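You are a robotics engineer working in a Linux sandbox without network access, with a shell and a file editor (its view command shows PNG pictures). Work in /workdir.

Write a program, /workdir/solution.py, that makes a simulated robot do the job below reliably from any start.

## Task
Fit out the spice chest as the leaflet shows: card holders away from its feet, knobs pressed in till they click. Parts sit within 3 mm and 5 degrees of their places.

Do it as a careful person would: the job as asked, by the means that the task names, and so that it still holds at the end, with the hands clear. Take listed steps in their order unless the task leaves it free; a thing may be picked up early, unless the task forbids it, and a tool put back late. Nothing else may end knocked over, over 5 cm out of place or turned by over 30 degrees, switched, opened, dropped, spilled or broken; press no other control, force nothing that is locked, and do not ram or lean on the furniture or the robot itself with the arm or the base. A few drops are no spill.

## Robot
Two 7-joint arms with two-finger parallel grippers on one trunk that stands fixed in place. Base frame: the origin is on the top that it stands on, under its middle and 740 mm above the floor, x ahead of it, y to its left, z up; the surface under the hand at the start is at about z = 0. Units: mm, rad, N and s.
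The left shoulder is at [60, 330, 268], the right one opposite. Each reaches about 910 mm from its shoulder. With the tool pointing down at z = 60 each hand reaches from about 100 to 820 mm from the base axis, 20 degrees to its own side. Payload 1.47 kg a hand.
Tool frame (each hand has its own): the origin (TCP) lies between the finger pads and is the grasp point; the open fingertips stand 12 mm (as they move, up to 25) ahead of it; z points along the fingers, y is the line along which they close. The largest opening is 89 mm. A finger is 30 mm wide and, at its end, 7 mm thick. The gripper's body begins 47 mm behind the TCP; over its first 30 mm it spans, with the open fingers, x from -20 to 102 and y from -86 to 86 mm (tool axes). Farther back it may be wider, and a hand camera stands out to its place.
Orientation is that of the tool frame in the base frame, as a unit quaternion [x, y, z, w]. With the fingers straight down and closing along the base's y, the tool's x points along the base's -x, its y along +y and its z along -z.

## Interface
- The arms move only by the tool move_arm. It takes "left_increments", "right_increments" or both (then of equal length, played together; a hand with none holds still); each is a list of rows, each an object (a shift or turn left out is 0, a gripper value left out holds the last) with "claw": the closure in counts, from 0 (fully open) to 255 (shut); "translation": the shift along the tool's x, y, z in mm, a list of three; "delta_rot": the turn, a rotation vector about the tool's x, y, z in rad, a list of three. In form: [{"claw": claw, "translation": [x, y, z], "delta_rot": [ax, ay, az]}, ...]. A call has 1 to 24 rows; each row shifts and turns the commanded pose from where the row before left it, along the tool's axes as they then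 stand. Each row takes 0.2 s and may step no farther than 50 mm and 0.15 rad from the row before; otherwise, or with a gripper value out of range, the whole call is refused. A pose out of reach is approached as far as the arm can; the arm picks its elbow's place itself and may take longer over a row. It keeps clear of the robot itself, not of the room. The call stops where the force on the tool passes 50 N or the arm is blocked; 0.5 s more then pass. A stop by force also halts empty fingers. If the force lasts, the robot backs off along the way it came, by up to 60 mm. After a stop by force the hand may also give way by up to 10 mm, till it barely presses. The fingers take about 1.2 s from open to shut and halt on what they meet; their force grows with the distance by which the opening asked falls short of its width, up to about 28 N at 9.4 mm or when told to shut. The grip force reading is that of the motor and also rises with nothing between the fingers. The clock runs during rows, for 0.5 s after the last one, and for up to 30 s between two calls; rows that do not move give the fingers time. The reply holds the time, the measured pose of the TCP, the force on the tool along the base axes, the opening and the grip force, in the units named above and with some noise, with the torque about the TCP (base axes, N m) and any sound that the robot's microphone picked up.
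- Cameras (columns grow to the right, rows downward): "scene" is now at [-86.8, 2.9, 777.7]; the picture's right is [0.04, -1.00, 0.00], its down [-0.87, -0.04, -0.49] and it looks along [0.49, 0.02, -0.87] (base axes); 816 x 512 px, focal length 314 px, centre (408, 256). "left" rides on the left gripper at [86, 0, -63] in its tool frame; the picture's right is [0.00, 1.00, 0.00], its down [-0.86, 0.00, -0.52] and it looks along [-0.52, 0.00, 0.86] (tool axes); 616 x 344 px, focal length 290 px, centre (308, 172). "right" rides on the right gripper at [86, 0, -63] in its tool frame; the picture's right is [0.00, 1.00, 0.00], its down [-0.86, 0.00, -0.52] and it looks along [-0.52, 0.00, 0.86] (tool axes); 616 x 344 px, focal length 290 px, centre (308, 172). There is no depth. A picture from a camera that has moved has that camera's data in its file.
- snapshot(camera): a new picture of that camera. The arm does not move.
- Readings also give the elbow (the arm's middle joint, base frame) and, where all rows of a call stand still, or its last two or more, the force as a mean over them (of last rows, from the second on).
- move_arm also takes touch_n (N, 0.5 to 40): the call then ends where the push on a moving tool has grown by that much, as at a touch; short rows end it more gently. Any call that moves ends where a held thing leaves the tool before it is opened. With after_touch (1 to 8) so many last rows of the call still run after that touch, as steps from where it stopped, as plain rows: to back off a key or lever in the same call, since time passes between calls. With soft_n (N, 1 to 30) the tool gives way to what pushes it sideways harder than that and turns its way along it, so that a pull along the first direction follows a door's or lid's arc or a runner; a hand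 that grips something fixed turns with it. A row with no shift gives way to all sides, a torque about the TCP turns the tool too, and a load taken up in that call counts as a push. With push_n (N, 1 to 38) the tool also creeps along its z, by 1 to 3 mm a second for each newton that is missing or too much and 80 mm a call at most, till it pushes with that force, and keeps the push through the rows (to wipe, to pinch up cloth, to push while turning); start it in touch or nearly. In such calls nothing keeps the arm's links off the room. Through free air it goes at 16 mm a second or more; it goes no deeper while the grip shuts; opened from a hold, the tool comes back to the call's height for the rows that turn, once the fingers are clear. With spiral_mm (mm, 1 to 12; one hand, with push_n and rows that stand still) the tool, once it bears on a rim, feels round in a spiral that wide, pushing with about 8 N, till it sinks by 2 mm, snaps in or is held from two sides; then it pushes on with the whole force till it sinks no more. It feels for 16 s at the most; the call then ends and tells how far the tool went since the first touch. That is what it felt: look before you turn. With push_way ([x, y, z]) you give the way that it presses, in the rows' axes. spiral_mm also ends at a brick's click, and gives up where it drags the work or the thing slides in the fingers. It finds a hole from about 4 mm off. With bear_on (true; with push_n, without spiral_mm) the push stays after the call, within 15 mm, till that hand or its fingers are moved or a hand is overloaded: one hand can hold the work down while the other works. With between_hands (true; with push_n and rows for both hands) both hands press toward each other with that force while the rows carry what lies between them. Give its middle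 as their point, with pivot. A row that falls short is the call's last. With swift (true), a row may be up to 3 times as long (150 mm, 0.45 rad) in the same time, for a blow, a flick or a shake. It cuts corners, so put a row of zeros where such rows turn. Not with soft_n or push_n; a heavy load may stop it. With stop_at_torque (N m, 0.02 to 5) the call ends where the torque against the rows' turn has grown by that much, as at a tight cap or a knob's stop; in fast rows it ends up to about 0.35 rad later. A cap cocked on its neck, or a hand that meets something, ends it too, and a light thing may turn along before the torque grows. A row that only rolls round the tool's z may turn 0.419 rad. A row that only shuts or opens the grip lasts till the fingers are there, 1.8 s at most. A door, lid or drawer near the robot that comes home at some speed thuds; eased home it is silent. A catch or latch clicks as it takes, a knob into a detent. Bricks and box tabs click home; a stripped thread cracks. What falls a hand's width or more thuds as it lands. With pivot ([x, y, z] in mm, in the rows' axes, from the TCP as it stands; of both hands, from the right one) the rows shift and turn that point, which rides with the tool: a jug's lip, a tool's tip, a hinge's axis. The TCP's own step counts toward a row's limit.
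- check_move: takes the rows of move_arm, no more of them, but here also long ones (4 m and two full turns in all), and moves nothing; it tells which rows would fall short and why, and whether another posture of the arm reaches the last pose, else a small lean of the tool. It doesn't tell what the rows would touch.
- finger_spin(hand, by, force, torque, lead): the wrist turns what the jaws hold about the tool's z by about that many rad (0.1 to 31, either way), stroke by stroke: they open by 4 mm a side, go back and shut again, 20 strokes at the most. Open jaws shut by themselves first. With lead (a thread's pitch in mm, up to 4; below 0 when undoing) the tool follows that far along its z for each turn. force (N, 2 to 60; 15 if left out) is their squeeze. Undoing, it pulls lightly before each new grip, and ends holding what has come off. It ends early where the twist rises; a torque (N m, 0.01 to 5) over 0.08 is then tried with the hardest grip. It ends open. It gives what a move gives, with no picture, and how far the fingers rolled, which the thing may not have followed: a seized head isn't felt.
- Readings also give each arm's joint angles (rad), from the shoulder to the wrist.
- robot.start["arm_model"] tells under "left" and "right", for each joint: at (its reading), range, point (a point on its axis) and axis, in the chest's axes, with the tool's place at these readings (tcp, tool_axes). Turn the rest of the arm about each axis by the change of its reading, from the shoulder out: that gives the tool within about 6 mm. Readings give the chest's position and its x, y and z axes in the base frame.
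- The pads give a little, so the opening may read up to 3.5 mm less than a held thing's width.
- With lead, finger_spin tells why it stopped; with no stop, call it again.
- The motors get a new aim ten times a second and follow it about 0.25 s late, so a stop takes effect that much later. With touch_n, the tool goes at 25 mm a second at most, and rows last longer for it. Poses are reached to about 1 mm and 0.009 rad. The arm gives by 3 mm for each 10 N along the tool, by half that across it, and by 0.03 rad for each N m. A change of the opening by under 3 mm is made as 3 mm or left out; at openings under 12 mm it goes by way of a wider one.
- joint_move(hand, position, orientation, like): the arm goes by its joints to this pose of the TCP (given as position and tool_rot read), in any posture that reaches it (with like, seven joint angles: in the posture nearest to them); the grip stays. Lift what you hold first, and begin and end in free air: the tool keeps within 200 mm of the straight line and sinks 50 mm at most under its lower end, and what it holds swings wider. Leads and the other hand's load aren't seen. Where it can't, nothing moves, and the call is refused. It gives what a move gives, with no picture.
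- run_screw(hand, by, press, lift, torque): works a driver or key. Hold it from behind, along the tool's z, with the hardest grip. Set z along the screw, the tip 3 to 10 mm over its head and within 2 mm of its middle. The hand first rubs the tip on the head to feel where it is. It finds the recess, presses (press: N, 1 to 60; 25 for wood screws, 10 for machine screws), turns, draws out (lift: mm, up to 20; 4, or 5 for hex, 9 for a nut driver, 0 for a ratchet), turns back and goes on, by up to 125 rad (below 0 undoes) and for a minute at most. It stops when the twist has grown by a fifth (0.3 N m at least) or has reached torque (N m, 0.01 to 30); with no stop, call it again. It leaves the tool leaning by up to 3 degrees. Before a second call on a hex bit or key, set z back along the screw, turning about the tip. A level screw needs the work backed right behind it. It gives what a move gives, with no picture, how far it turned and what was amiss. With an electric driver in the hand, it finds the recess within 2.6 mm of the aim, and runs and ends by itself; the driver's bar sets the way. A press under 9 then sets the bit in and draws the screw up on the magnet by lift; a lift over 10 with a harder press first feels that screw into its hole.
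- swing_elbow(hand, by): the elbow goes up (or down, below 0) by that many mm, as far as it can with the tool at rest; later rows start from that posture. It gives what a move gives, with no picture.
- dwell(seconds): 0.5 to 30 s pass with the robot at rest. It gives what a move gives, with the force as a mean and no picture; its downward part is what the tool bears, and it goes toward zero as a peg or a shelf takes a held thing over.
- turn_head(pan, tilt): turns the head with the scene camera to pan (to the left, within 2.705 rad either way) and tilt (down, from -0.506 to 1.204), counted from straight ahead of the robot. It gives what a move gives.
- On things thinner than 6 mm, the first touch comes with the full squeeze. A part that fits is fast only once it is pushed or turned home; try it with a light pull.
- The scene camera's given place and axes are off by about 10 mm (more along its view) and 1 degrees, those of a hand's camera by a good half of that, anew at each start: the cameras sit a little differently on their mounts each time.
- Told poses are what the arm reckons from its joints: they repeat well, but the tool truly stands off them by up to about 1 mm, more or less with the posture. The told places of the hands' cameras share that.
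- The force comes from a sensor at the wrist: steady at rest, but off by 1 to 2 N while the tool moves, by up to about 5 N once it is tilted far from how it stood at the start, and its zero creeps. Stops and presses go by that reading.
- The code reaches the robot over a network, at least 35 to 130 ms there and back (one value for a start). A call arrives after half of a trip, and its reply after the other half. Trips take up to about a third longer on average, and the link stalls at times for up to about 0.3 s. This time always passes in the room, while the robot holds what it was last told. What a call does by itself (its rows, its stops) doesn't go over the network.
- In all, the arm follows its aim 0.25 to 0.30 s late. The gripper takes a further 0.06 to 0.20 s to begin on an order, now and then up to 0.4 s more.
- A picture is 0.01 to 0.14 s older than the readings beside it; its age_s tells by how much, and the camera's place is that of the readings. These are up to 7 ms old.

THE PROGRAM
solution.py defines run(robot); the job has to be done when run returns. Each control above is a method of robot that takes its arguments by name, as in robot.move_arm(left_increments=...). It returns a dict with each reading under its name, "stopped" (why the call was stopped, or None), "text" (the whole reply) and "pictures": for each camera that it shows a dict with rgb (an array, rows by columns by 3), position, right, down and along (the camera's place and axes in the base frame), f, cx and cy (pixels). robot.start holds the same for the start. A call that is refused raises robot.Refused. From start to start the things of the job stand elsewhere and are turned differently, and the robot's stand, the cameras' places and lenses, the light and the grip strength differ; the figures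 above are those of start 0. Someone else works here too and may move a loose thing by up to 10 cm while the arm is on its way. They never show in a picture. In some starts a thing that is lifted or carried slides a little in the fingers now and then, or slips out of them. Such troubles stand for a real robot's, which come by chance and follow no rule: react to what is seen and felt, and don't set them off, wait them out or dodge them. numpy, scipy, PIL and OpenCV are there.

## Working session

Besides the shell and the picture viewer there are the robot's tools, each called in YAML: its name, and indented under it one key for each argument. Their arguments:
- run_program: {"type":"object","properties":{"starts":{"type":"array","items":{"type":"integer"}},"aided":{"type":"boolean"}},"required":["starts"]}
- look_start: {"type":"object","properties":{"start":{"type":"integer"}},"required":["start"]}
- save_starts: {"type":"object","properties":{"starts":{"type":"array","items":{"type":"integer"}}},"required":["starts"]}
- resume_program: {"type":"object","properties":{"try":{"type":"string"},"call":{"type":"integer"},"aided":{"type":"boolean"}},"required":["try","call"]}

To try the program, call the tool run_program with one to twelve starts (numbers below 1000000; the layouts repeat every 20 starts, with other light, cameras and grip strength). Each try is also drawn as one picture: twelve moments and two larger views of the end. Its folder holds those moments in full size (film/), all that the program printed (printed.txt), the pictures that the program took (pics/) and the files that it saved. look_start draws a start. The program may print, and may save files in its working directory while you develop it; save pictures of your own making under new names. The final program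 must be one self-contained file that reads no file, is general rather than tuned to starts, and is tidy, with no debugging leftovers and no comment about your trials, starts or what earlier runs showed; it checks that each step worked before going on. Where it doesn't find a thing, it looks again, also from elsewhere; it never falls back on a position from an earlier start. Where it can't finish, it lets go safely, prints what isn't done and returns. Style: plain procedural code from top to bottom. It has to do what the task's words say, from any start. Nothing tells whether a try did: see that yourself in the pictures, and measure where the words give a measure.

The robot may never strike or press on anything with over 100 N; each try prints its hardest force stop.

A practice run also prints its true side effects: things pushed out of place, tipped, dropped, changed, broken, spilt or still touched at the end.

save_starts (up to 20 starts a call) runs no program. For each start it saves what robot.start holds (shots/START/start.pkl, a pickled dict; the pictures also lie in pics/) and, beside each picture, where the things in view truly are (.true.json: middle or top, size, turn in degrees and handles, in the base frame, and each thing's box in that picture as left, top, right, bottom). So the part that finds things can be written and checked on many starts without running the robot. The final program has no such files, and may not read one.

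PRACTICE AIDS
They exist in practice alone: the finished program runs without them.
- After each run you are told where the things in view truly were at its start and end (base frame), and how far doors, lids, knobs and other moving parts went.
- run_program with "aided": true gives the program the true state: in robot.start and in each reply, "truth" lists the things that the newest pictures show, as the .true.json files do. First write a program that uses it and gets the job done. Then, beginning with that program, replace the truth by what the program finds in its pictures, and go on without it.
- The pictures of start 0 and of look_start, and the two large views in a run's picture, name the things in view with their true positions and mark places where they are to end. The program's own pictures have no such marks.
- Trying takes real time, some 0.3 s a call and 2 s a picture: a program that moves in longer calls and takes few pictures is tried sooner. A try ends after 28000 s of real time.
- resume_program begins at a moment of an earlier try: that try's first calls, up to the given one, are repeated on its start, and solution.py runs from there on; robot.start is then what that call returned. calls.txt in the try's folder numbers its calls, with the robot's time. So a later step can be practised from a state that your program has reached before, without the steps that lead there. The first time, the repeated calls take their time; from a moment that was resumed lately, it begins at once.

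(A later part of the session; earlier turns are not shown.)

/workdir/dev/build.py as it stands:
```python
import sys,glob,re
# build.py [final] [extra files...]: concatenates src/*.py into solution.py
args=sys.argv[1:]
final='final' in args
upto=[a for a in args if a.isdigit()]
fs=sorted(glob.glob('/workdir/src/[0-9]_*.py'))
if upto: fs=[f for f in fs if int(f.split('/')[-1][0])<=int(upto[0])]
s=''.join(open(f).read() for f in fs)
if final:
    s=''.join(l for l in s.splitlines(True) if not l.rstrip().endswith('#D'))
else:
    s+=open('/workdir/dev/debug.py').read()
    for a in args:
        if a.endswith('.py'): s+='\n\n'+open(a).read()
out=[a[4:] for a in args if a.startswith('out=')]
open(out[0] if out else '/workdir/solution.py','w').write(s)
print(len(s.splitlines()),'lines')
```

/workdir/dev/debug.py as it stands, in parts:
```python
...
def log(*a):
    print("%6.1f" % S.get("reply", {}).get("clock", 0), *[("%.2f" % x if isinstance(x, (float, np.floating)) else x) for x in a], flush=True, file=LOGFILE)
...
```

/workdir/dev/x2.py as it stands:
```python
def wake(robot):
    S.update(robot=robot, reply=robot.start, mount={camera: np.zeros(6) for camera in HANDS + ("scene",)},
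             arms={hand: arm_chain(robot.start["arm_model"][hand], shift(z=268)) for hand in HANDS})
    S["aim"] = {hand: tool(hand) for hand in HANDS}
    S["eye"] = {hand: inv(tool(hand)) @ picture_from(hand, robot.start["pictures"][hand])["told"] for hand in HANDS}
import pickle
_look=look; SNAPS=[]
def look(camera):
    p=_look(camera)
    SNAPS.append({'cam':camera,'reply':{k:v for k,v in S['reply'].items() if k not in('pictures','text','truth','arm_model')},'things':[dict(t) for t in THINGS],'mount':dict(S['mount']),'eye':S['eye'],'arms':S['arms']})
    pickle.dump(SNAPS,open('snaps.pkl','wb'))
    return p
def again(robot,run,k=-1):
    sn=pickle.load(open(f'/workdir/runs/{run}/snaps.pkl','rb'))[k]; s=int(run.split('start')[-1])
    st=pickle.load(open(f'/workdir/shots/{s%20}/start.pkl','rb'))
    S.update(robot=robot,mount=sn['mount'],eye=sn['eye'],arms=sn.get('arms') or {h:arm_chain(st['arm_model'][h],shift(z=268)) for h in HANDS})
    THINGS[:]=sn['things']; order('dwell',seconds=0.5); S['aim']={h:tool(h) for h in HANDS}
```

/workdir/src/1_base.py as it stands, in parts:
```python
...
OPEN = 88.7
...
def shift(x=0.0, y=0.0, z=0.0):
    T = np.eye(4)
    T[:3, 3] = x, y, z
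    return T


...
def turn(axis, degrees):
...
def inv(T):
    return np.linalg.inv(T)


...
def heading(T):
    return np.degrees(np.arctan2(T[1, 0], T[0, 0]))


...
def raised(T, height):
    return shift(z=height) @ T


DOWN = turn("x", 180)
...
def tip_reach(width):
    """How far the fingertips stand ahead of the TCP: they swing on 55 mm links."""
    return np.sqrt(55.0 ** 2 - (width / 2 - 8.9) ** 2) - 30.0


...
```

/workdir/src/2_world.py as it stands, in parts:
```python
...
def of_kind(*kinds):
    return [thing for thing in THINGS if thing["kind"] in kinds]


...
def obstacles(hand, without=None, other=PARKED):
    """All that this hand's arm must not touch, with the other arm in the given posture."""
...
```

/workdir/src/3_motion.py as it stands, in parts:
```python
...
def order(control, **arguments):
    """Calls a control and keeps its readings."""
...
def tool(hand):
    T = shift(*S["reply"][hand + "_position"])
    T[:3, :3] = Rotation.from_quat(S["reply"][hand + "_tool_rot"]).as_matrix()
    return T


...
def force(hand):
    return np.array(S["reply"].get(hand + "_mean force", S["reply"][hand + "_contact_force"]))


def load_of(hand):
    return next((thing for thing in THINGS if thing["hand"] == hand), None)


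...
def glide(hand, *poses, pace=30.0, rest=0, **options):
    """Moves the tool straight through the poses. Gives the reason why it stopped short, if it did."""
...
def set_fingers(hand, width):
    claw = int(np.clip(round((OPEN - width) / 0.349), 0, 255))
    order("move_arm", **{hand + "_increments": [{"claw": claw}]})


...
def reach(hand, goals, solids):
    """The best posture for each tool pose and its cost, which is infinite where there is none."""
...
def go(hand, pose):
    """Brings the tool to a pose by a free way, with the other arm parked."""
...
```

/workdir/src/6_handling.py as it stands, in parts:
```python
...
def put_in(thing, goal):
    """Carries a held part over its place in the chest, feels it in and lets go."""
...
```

View /workdir/pics/a.png

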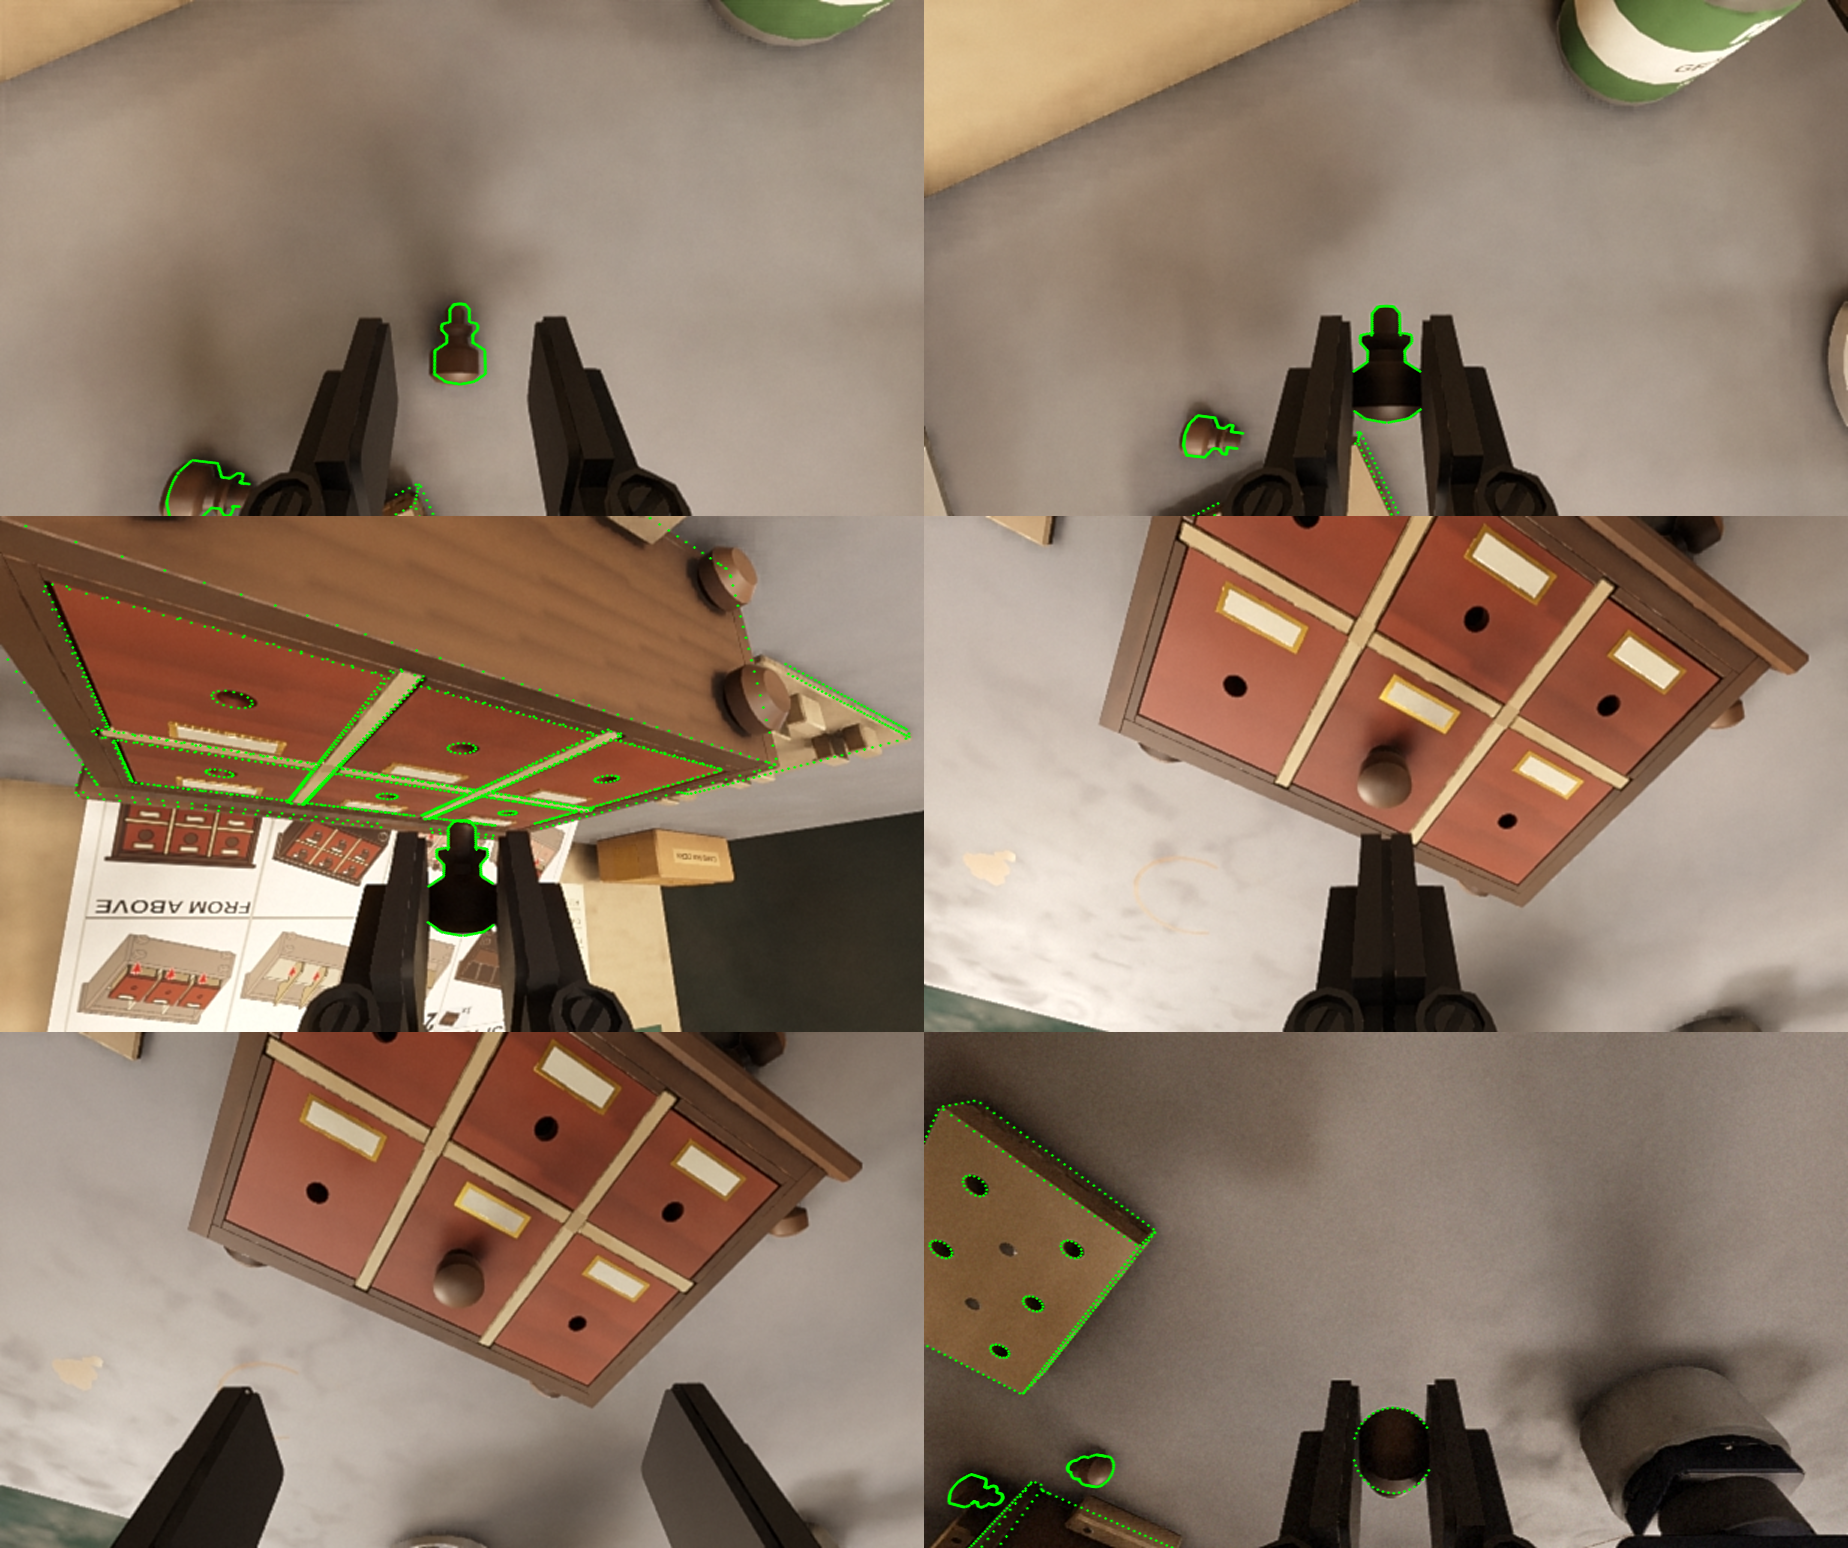

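```bash
cd /workdir; cat > dev/x5.py <<'E'
def run(robot):
    again(robot,'018_start0'); hand='right'; z=tool(hand)[2,3]
    for n in (6,10,14,18,22,26,30,35):
        r=order('move_arm',right_increments=[{}]*4,push_n=n); log(n,tool(hand)[2,3],force(hand),[k for k in r if k[:4] not in('left','righ')]); log(r['text'][-330:])
    log(r['text'])
E
python3 dev/build.py dev/x2.py dev/x5.py
```

```text
1391 lines
```

resume_program:
  try: "018_start0"
  call: 382

```text
start 0: the program ran to its end; ended at 614 s after 9 calls; force stops 0; side effects: chest knob1 is still touched; picture: runs/019_start0/film.png
truly, at the start (base frame, mm): long divider middle [714.0, 297.0, 43.0], turned -135.0 degrees; short divider middle [622.0, 389.0, 43.0], turned -135.0 degrees; short divider middle [668.0, 343.0, 43.0], turned -135.0 degrees; deep drawer middle [295.0, 290.0, 37.0], turned -136.0 degrees; deep drawer middle [195.0, 184.0, 37.0], turned -120.0 degrees; deep drawer middle [129.0, 52.0, 37.0], turned -106.0 degrees; shallow drawer middle [310.0, -199.0, 37.0], turned -149.0 degrees; shallow drawer middle [294.0, 68.0, 37.0], turned 0.0 degrees; shallow drawer middle [433.0, -13.0, 37.0], turned 65.0 degrees; turned knob middle [541.0, 90.0, 8.0], turned 148.0 degrees; turned knob middle [356.0, -253.0, 8.0], turned -22.0 degrees; turned knob middle [180.0, -125.0, 8.0], turned 42.0 degrees; turned knob middle [465.0, 59.0, 8.0], turned 165.0 degrees; turned knob middle [423.0, -172.0, 8.0], turned -123.0 degrees; turned knob middle [380.0, 33.0, 8.0], turned 55.0 degrees; spice chest middle [451.0, 185.0, 42.0], turned -135.0 degrees
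truly, at the end (base frame, mm): long divider middle [458.0, 179.0, 42.0], turned -135.0 degrees; short divider middle [474.0, 206.0, 42.0], turned -45.0 degrees; short divider middle [432.0, 163.0, 42.0], turned -45.0 degrees; deep drawer middle [477.0, 245.0, 42.0], turned -135.0 degrees; deep drawer middle [392.0, 161.0, 42.0], turned -135.0 degrees; deep drawer middle [435.0, 203.0, 42.0], turned -135.0 degrees; shallow drawer middle [434.0, 119.0, 42.0], turned -135.0 degrees; shallow drawer middle [519.0, 203.0, 42.0], turned -135.0 degrees; shallow drawer middle [477.0, 160.0, 42.0], turned -135.0 degrees; turned knob middle [541.0, 90.0, 8.0], turned 148.0 degrees; turned knob middle [433.0, 207.0, 87.0], turned -179.0 degrees; turned knob middle [216.0, -136.0, 9.0], turned 73.0 degrees; turned knob middle [465.0, 59.0, 8.0], turned 165.0 degrees; turned knob middle [423.0, -172.0, 8.0], turned -123.0 degrees; turned knob middle [380.0, 33.0, 8.0], turned 55.0 degrees; spice chest middle [451.0, 186.0, 42.0], turned -135.0 degrees
```

```bash
cd /workdir; cat runs/019_start0/log.txt
```

```text
 603.7 6 126.60 [-1.38 -1.2   5.26] ['stopped', 'text', 'clock', 'chest position', 'chest axes', 'head pan, tilt', 'pictures']
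 603.7 right_gripper_force: 21.5
right_joint angles: [0.963, 0.723, 0.002, 1.3, -0.003, 1.114, 1.227]
right_elbow: [193.1, -139.1, 452.9]
right joints allow a turn about the tool's z of: [2.094, -4.712]
chest position: [-0.0, 0.1, 268.0]
chest axes: [[1.0, 0.0, 0.0001], [0.0, 1.0, 0.0], [-0.0001, 0.0, 1.0]]
head pan, tilt: [0.0, 0.998]
 605.2 10 126.60 [-1.63 -1.74  8.88] ['stopped', 'text', 'clock', 'chest position', 'chest axes', 'head pan, tilt', 'pictures']
 605.2 ripper_force: 21.5
right_joint angles: [0.963, 0.724, 0.002, 1.3, -0.003, 1.112, 1.229]
right_elbow: [193.1, -137.9, 452.9]
right joints allow a turn about the tool's z of: [2.094, -4.712]
chest position: [-0.0, 0.1, 268.0]
chest axes: [[1.0, 0.0, 0.0001], [0.0, 1.0, 0.0001], [-0.0001, -0.0001, 1.0]]
head pan, tilt: [0.0, 0.998]
 606.6 14 126.00 [-1.96 -2.04 12.39] ['stopped', 'text', 'clock', 'chest position', 'chest axes', 'head pan, tilt', 'pictures']
 606.6 pper_force: 21.7
right_joint angles: [0.963, 0.723, 0.002, 1.304, -0.003, 1.103, 1.229]
right_elbow: [193.1, -137.9, 452.9]
right joints allow a turn about the tool's z of: [2.094, -4.712]
chest position: [-0.0, 0.1, 268.0]
chest axes: [[1.0, 0.0, 0.0002], [0.0, 1.0, 0.0001], [-0.0002, -0.0001, 1.0]]
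head pan, tilt: [0.0, 0.998]
 608.0 18 126.00 [-2.51 -3.63 16.82] ['stopped', 'text', 'clock', 'chest position', 'chest axes', 'head pan, tilt', 'pictures']
 608.0 gripper_force: 21.7
right_joint angles: [0.963, 0.724, 0.0, 1.302, -0.003, 1.103, 1.23]
right_elbow: [193.1, -137.9, 452.9]
right joints allow a turn about the tool's z of: [2.094, -4.712]
chest position: [-0.1, 0.1, 268.0]
chest axes: [[1.0, 0.0, 0.0003], [0.0, 1.0, 0.0001], [-0.0003, -0.0001, 1.0]]
head pan, tilt: [0.0, 0.998]
 609.5 22 125.90 [-3.26 -4.53 20.94] ['stopped', 'text', 'clock', 'chest position', 'chest axes', 'head pan, tilt', 'pictures']
 609.5 pper_force: 22.4
right_joint angles: [0.963, 0.724, 0.002, 1.304, -0.003, 1.098, 1.229]
right_elbow: [193.1, -137.9, 452.9]
right joints allow a turn about the tool's z of: [2.094, -4.712]
chest position: [-0.1, 0.1, 268.0]
chest axes: [[1.0, 0.0, 0.0003], [0.0, 1.0, 0.0002], [-0.0003, -0.0002, 1.0]]
head pan, tilt: [0.0, 0.998]
 610.9 26 125.90 [-4.84 -6.08 24.82] ['stopped', 'text', 'clock', 'chest position', 'chest axes', 'head pan, tilt', 'pictures']
 610.9 _gripper_force: 21.7
right_joint angles: [0.963, 0.726, 0.002, 1.3, -0.003, 1.1, 1.229]
right_elbow: [194.0, -138.1, 451.9]
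right joints allow a turn about the tool's z of: [2.094, -4.712]
chest position: [-0.1, 0.1, 268.0]
chest axes: [[1.0, 0.0, 0.0004], [0.0, 1.0, 0.0002], [-0.0004, -0.0002, 1.0]]
head pan, tilt: [0.0, 0.998]
 612.4 30 125.70 [-5.43 -7.28 28.7 ] ['stopped', 'text', 'clock', 'chest position', 'chest axes', 'head pan, tilt', 'pictures']
 612.4 pper_force: 22.0
right_joint angles: [0.963, 0.723, 0.002, 1.307, -0.003, 1.093, 1.229]
right_elbow: [193.0, -138.9, 453.0]
right joints allow a turn about the tool's z of: [2.094, -4.712]
chest position: [-0.1, 0.1, 268.0]
chest axes: [[1.0, 0.0, 0.0004], [0.0, 1.0, 0.0002], [-0.0004, -0.0002, 1.0]]
head pan, tilt: [0.0, 0.998]
 613.8 35 125.60 [-6.65 -9.74 33.62] ['stopped', 'text', 'clock', 'chest position', 'chest axes', 'head pan, tilt', 'pictures']
 613.8 per_force: 22.0
right_joint angles: [0.963, 0.724, 0.002, 1.304, -0.003, 1.093, 1.229]
right_elbow: [192.9, -138.1, 452.9]
right joints allow a turn about the tool's z of: [2.094, -4.712]
chest position: [-0.1, -0.0, 268.0]
chest axes: [[1.0, 0.0, 0.0005], [0.0, 1.0, 0.0003], [-0.0005, -0.0003, 1.0]]
head pan, tilt: [0.0, 0.998]
 613.8 clock: 613.8
left_position: [202.1, 329.3, 614.6]
left_tool_rot: [0.986, 0.002, 0.169, 0.0]
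left_contact_force: [-0.3, 0.2, 0.0]
left_mean force: [-0.26, 0.24, -0.01]
left_torque: [-0.07, -0.01, -0.03]
left_grip_width: 88.7
left_gripper_force: 0.0
left_joint angles: [0.002, -0.798, 0.002, 1.499, 0.0, 2.101, 0.005]
left_elbow: [-113.1, 329.9, 509.9]
right_position: [434.7, 208.5, 125.6]
right_tool_rot: [0.991, -0.132, 0.007, -0.009]
right_contact_force: [-6.7, -9.9, 34.6]
right_mean force: [-6.65, -9.74, 33.62]
right_torque: [-0.24, 0.21, -0.01]
right_grip_width: 0.0
right_gripper_force: 22.0
right_joint angles: [0.963, 0.724, 0.002, 1.304, -0.003, 1.093, 1.229]
right_elbow: [192.9, -138.1, 452.9]
right joints allow a turn about the tool's z of: [2.094, -4.712]
chest position: [-0.1, -0.0, 268.0]
chest axes: [[1.0, 0.0, 0.0005], [0.0, 1.0, 0.0003], [-0.0005, -0.0003, 1.0]]
head pan, tilt: [0.0, 0.998]
```

```bash
cd /workdir; cat >> dev/x2.py <<'E'
_order=order
def order(control,**a):
    r=_order(control,**a)
    odd=[l for l in r['text'].splitlines() if not l.startswith(('left_','right_','chest ','head pan','clock','right joints allow','left joints allow','stopped'))]
    if odd: log('   TEXT',control,odd,[k for k in r if k[:4] not in('left','righ','ches','head','cloc','text','pict','stop')])
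    return r
E
cat > dev/x5.py <<'E'
def press(hand,T):
    best=[(reach(hand,(raised(T@turn('z',a)@DOWN,22+tip_reach(0)+15))[None],obstacles(hand))[1][0],a) for a in range(0,360,30)]
    P=raised(T@turn('z',min(best)[1])@DOWN,22+tip_reach(0))
    set_fingers(hand,0); go(hand,raised(P,40))
    glide(hand,raised(P,8))
    for z in np.arange(7,-25,-1.):
        glide(hand,raised(P,z)); log('press',z,(tool(hand)-P)[:3,3],force(hand))
        if force(hand)[2]>40: break
    glide(hand,raised(P,50)); set_fingers(hand,OPEN); look(hand)
def run(robot):
    again(robot,'018_start0',15); C=of_kind('chest')[0]['pose']; th=load_of('right')
    put_in(th,C@shift(0,-27,80)@inv(C)@C@turn('z',heading(inv(C)@th['pose']))); press('right',th['pose'])
E
python3 dev/build.py dev/x2.py dev/x5.py
```

```text
1404 lines
```

resume_program:
  try: "018_start0"
  call: 370

```text
start 0: the program ran to its end; ended at 630 s after 49 calls; force stops 0; side effects: none; picture: runs/020_start0/film.png
truly, at the start (base frame, mm): long divider middle [714.0, 297.0, 43.0], turned -135.0 degrees; short divider middle [622.0, 389.0, 43.0], turned -135.0 degrees; short divider middle [668.0, 343.0, 43.0], turned -135.0 degrees; deep drawer middle [295.0, 290.0, 37.0], turned -136.0 degrees; deep drawer middle [195.0, 184.0, 37.0], turned -120.0 degrees; deep drawer middle [129.0, 52.0, 37.0], turned -106.0 degrees; shallow drawer middle [310.0, -199.0, 37.0], turned -149.0 degrees; shallow drawer middle [294.0, 68.0, 37.0], turned 0.0 degrees; shallow drawer middle [433.0, -13.0, 37.0], turned 65.0 degrees; turned knob middle [541.0, 90.0, 8.0], turned 148.0 degrees; turned knob middle [356.0, -253.0, 8.0], turned -22.0 degrees; turned knob middle [180.0, -125.0, 8.0], turned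 42.0 degrees; turned knob middle [465.0, 59.0, 8.0], turned 165.0 degrees; turned knob middle [423.0, -172.0, 8.0], turned -123.0 degrees; turned knob middle [380.0, 33.0, 8.0], turned 55.0 degrees; spice chest middle [451.0, 185.0, 42.0], turned -135.0 degrees
truly, at the end (base frame, mm): long divider middle [459.0, 179.0, 42.0], turned -135.0 degrees; short divider middle [474.0, 206.0, 42.0], turned -45.0 degrees; short divider middle [432.0, 163.0, 42.0], turned -45.0 degrees; deep drawer middle [477.0, 245.0, 42.0], turned -135.0 degrees; deep drawer middle [392.0, 161.0, 42.0], turned -135.0 degrees; deep drawer middle [435.0, 203.0, 42.0], turned -135.0 degrees; shallow drawer middle [434.0, 119.0, 42.0], turned -135.0 degrees; shallow drawer middle [520.0, 203.0, 42.0], turned -135.0 degrees; shallow drawer middle [477.0, 160.0, 42.0], turned -135.0 degrees; turned knob middle [541.0, 90.0, 8.0], turned 148.0 degrees; turned knob middle [432.0, 206.0, 86.0], turned -175.0 degrees; turned knob middle [216.0, -136.0, 9.0], turned 73.0 degrees; turned knob middle [465.0, 59.0, 8.0], turned 165.0 degrees; turned knob middle [423.0, -172.0, 8.0], turned -123.0 degrees; turned knob middle [380.0, 33.0, 8.0], turned 55.0 degrees; spice chest middle [452.0, 186.0, 42.0], turned -135.0 degrees
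```

```bash
cd /workdir; cat runs/020_start0/log.txt
```

```text
 585.4    chest 0.72 [-0.81 -0.27  0.15] [-0.23  0.1  -0.04]
 585.4    held knob 0.77 0.91 [-0.15  0.61  0.88] [ 0.    2.07 -0.  ]
 590.5    peck 0 at -0.66 [0.2 0.1 0.1] False
 590.5    seated [0.2 0.1 0.1] 18.40 short 4.00
 600.8 press 7.00 [ 0.06 -0.08  6.92] [-0.5 -0.2  0.3]
 601.6 press 6.00 [-0.04 -0.08  5.72] [-0.2 -0.3  0.2]
 602.4 press 5.00 [-0.04 -0.18  5.82] [-0.2 -0.2  0.3]
 603.2 press 4.00 [ 0.06 -0.18  4.52] [-0.3  0.   0.2]
 604.1 press 3.00 [-0.34 -0.18  3.52] [-0.1  0.1  0.1]
 605.0 press 2.00 [-0.04 -0.18  2.32] [-0.1 -0.2  0.3]
 605.8 press 1.00 [-0.24 -0.28  1.12] [-0.4  0.   0.3]
 606.6 press 0.00 [-0.24  0.02  0.52] [-0.5 -0.2  0.9]
 607.4 press -1.00 [-0.14  0.12  0.42] [-0.5 -0.5  2.3]
 608.3 press -2.00 [-0.04  0.22  0.32] [-0.7 -1.   4. ]
 609.1 press -3.00 [0.26 0.22 0.42] [-0.9 -1.2  5.1]
 609.9 press -4.00 [-0.04  0.02  0.42] [-0.1 -0.2  5.8]
 610.8 press -5.00 [0.26 0.12 0.32] [-1.  -0.7  7.4]
 611.6 press -6.00 [0.26 0.22 0.32] [-0.7 -1.   8.6]
 612.4 press -7.00 [0.26 0.42 0.22] [-1.1 -1.9  9.9]
 613.3 press -8.00 [0.36 0.62 0.22] [-1.2 -2.2 11.1]
 614.1 press -9.00 [ 0.76  1.42 -0.18] [-1.5 -2.4 12.4]
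 614.9 press -10.00 [ 1.06  1.42 -0.28] [-1.5 -2.  13.4]
 615.8 press -11.00 [ 1.06  1.42 -0.28] [-1.3 -1.9 13.5]
 616.6    TEXT move_arm ['heard: snap'] ['heard']
 616.6 press -12.00 [ 1.16  1.32 -0.98] [-3.1 -4.6 15.1]
 617.4 press -13.00 [ 1.06  1.32 -1.08] [-3.3 -4.3 16.9]
 618.3 press -14.00 [ 1.16  1.32 -1.08] [-3.8 -4.4 18. ]
 619.1 press -15.00 [ 1.16  1.42 -1.08] [-4.1 -5.3 19.4]
 620.0 press -16.00 [ 1.16  1.52 -1.18] [-4.8 -6.3 20.8]
 620.8 press -17.00 [ 1.26  1.62 -1.18] [-5.3 -7.1 22.2]
 621.6 press -18.00 [ 1.26  1.72 -1.18] [-5.9 -7.8 23.6]
 622.5 press -19.00 [ 1.36  1.82 -1.18] [-6.4 -8.6 24.9]
 623.3 press -20.00 [ 1.36  1.82 -0.98] [-7.2 -9.3 26.1]
 624.1 press -21.00 [ 1.36  1.82 -0.98] [-7.1 -9.4 26.2]
 624.9 press -22.00 [ 1.36  1.92 -1.08] [-6.4 -9.7 27.5]
 625.8 press -23.00 [ 1.46  2.12 -1.08] [ -8.  -10.8  29.1]
 626.6 press -24.00 [ 1.46  2.22 -1.08] [ -7.4 -11.   30.1]
```

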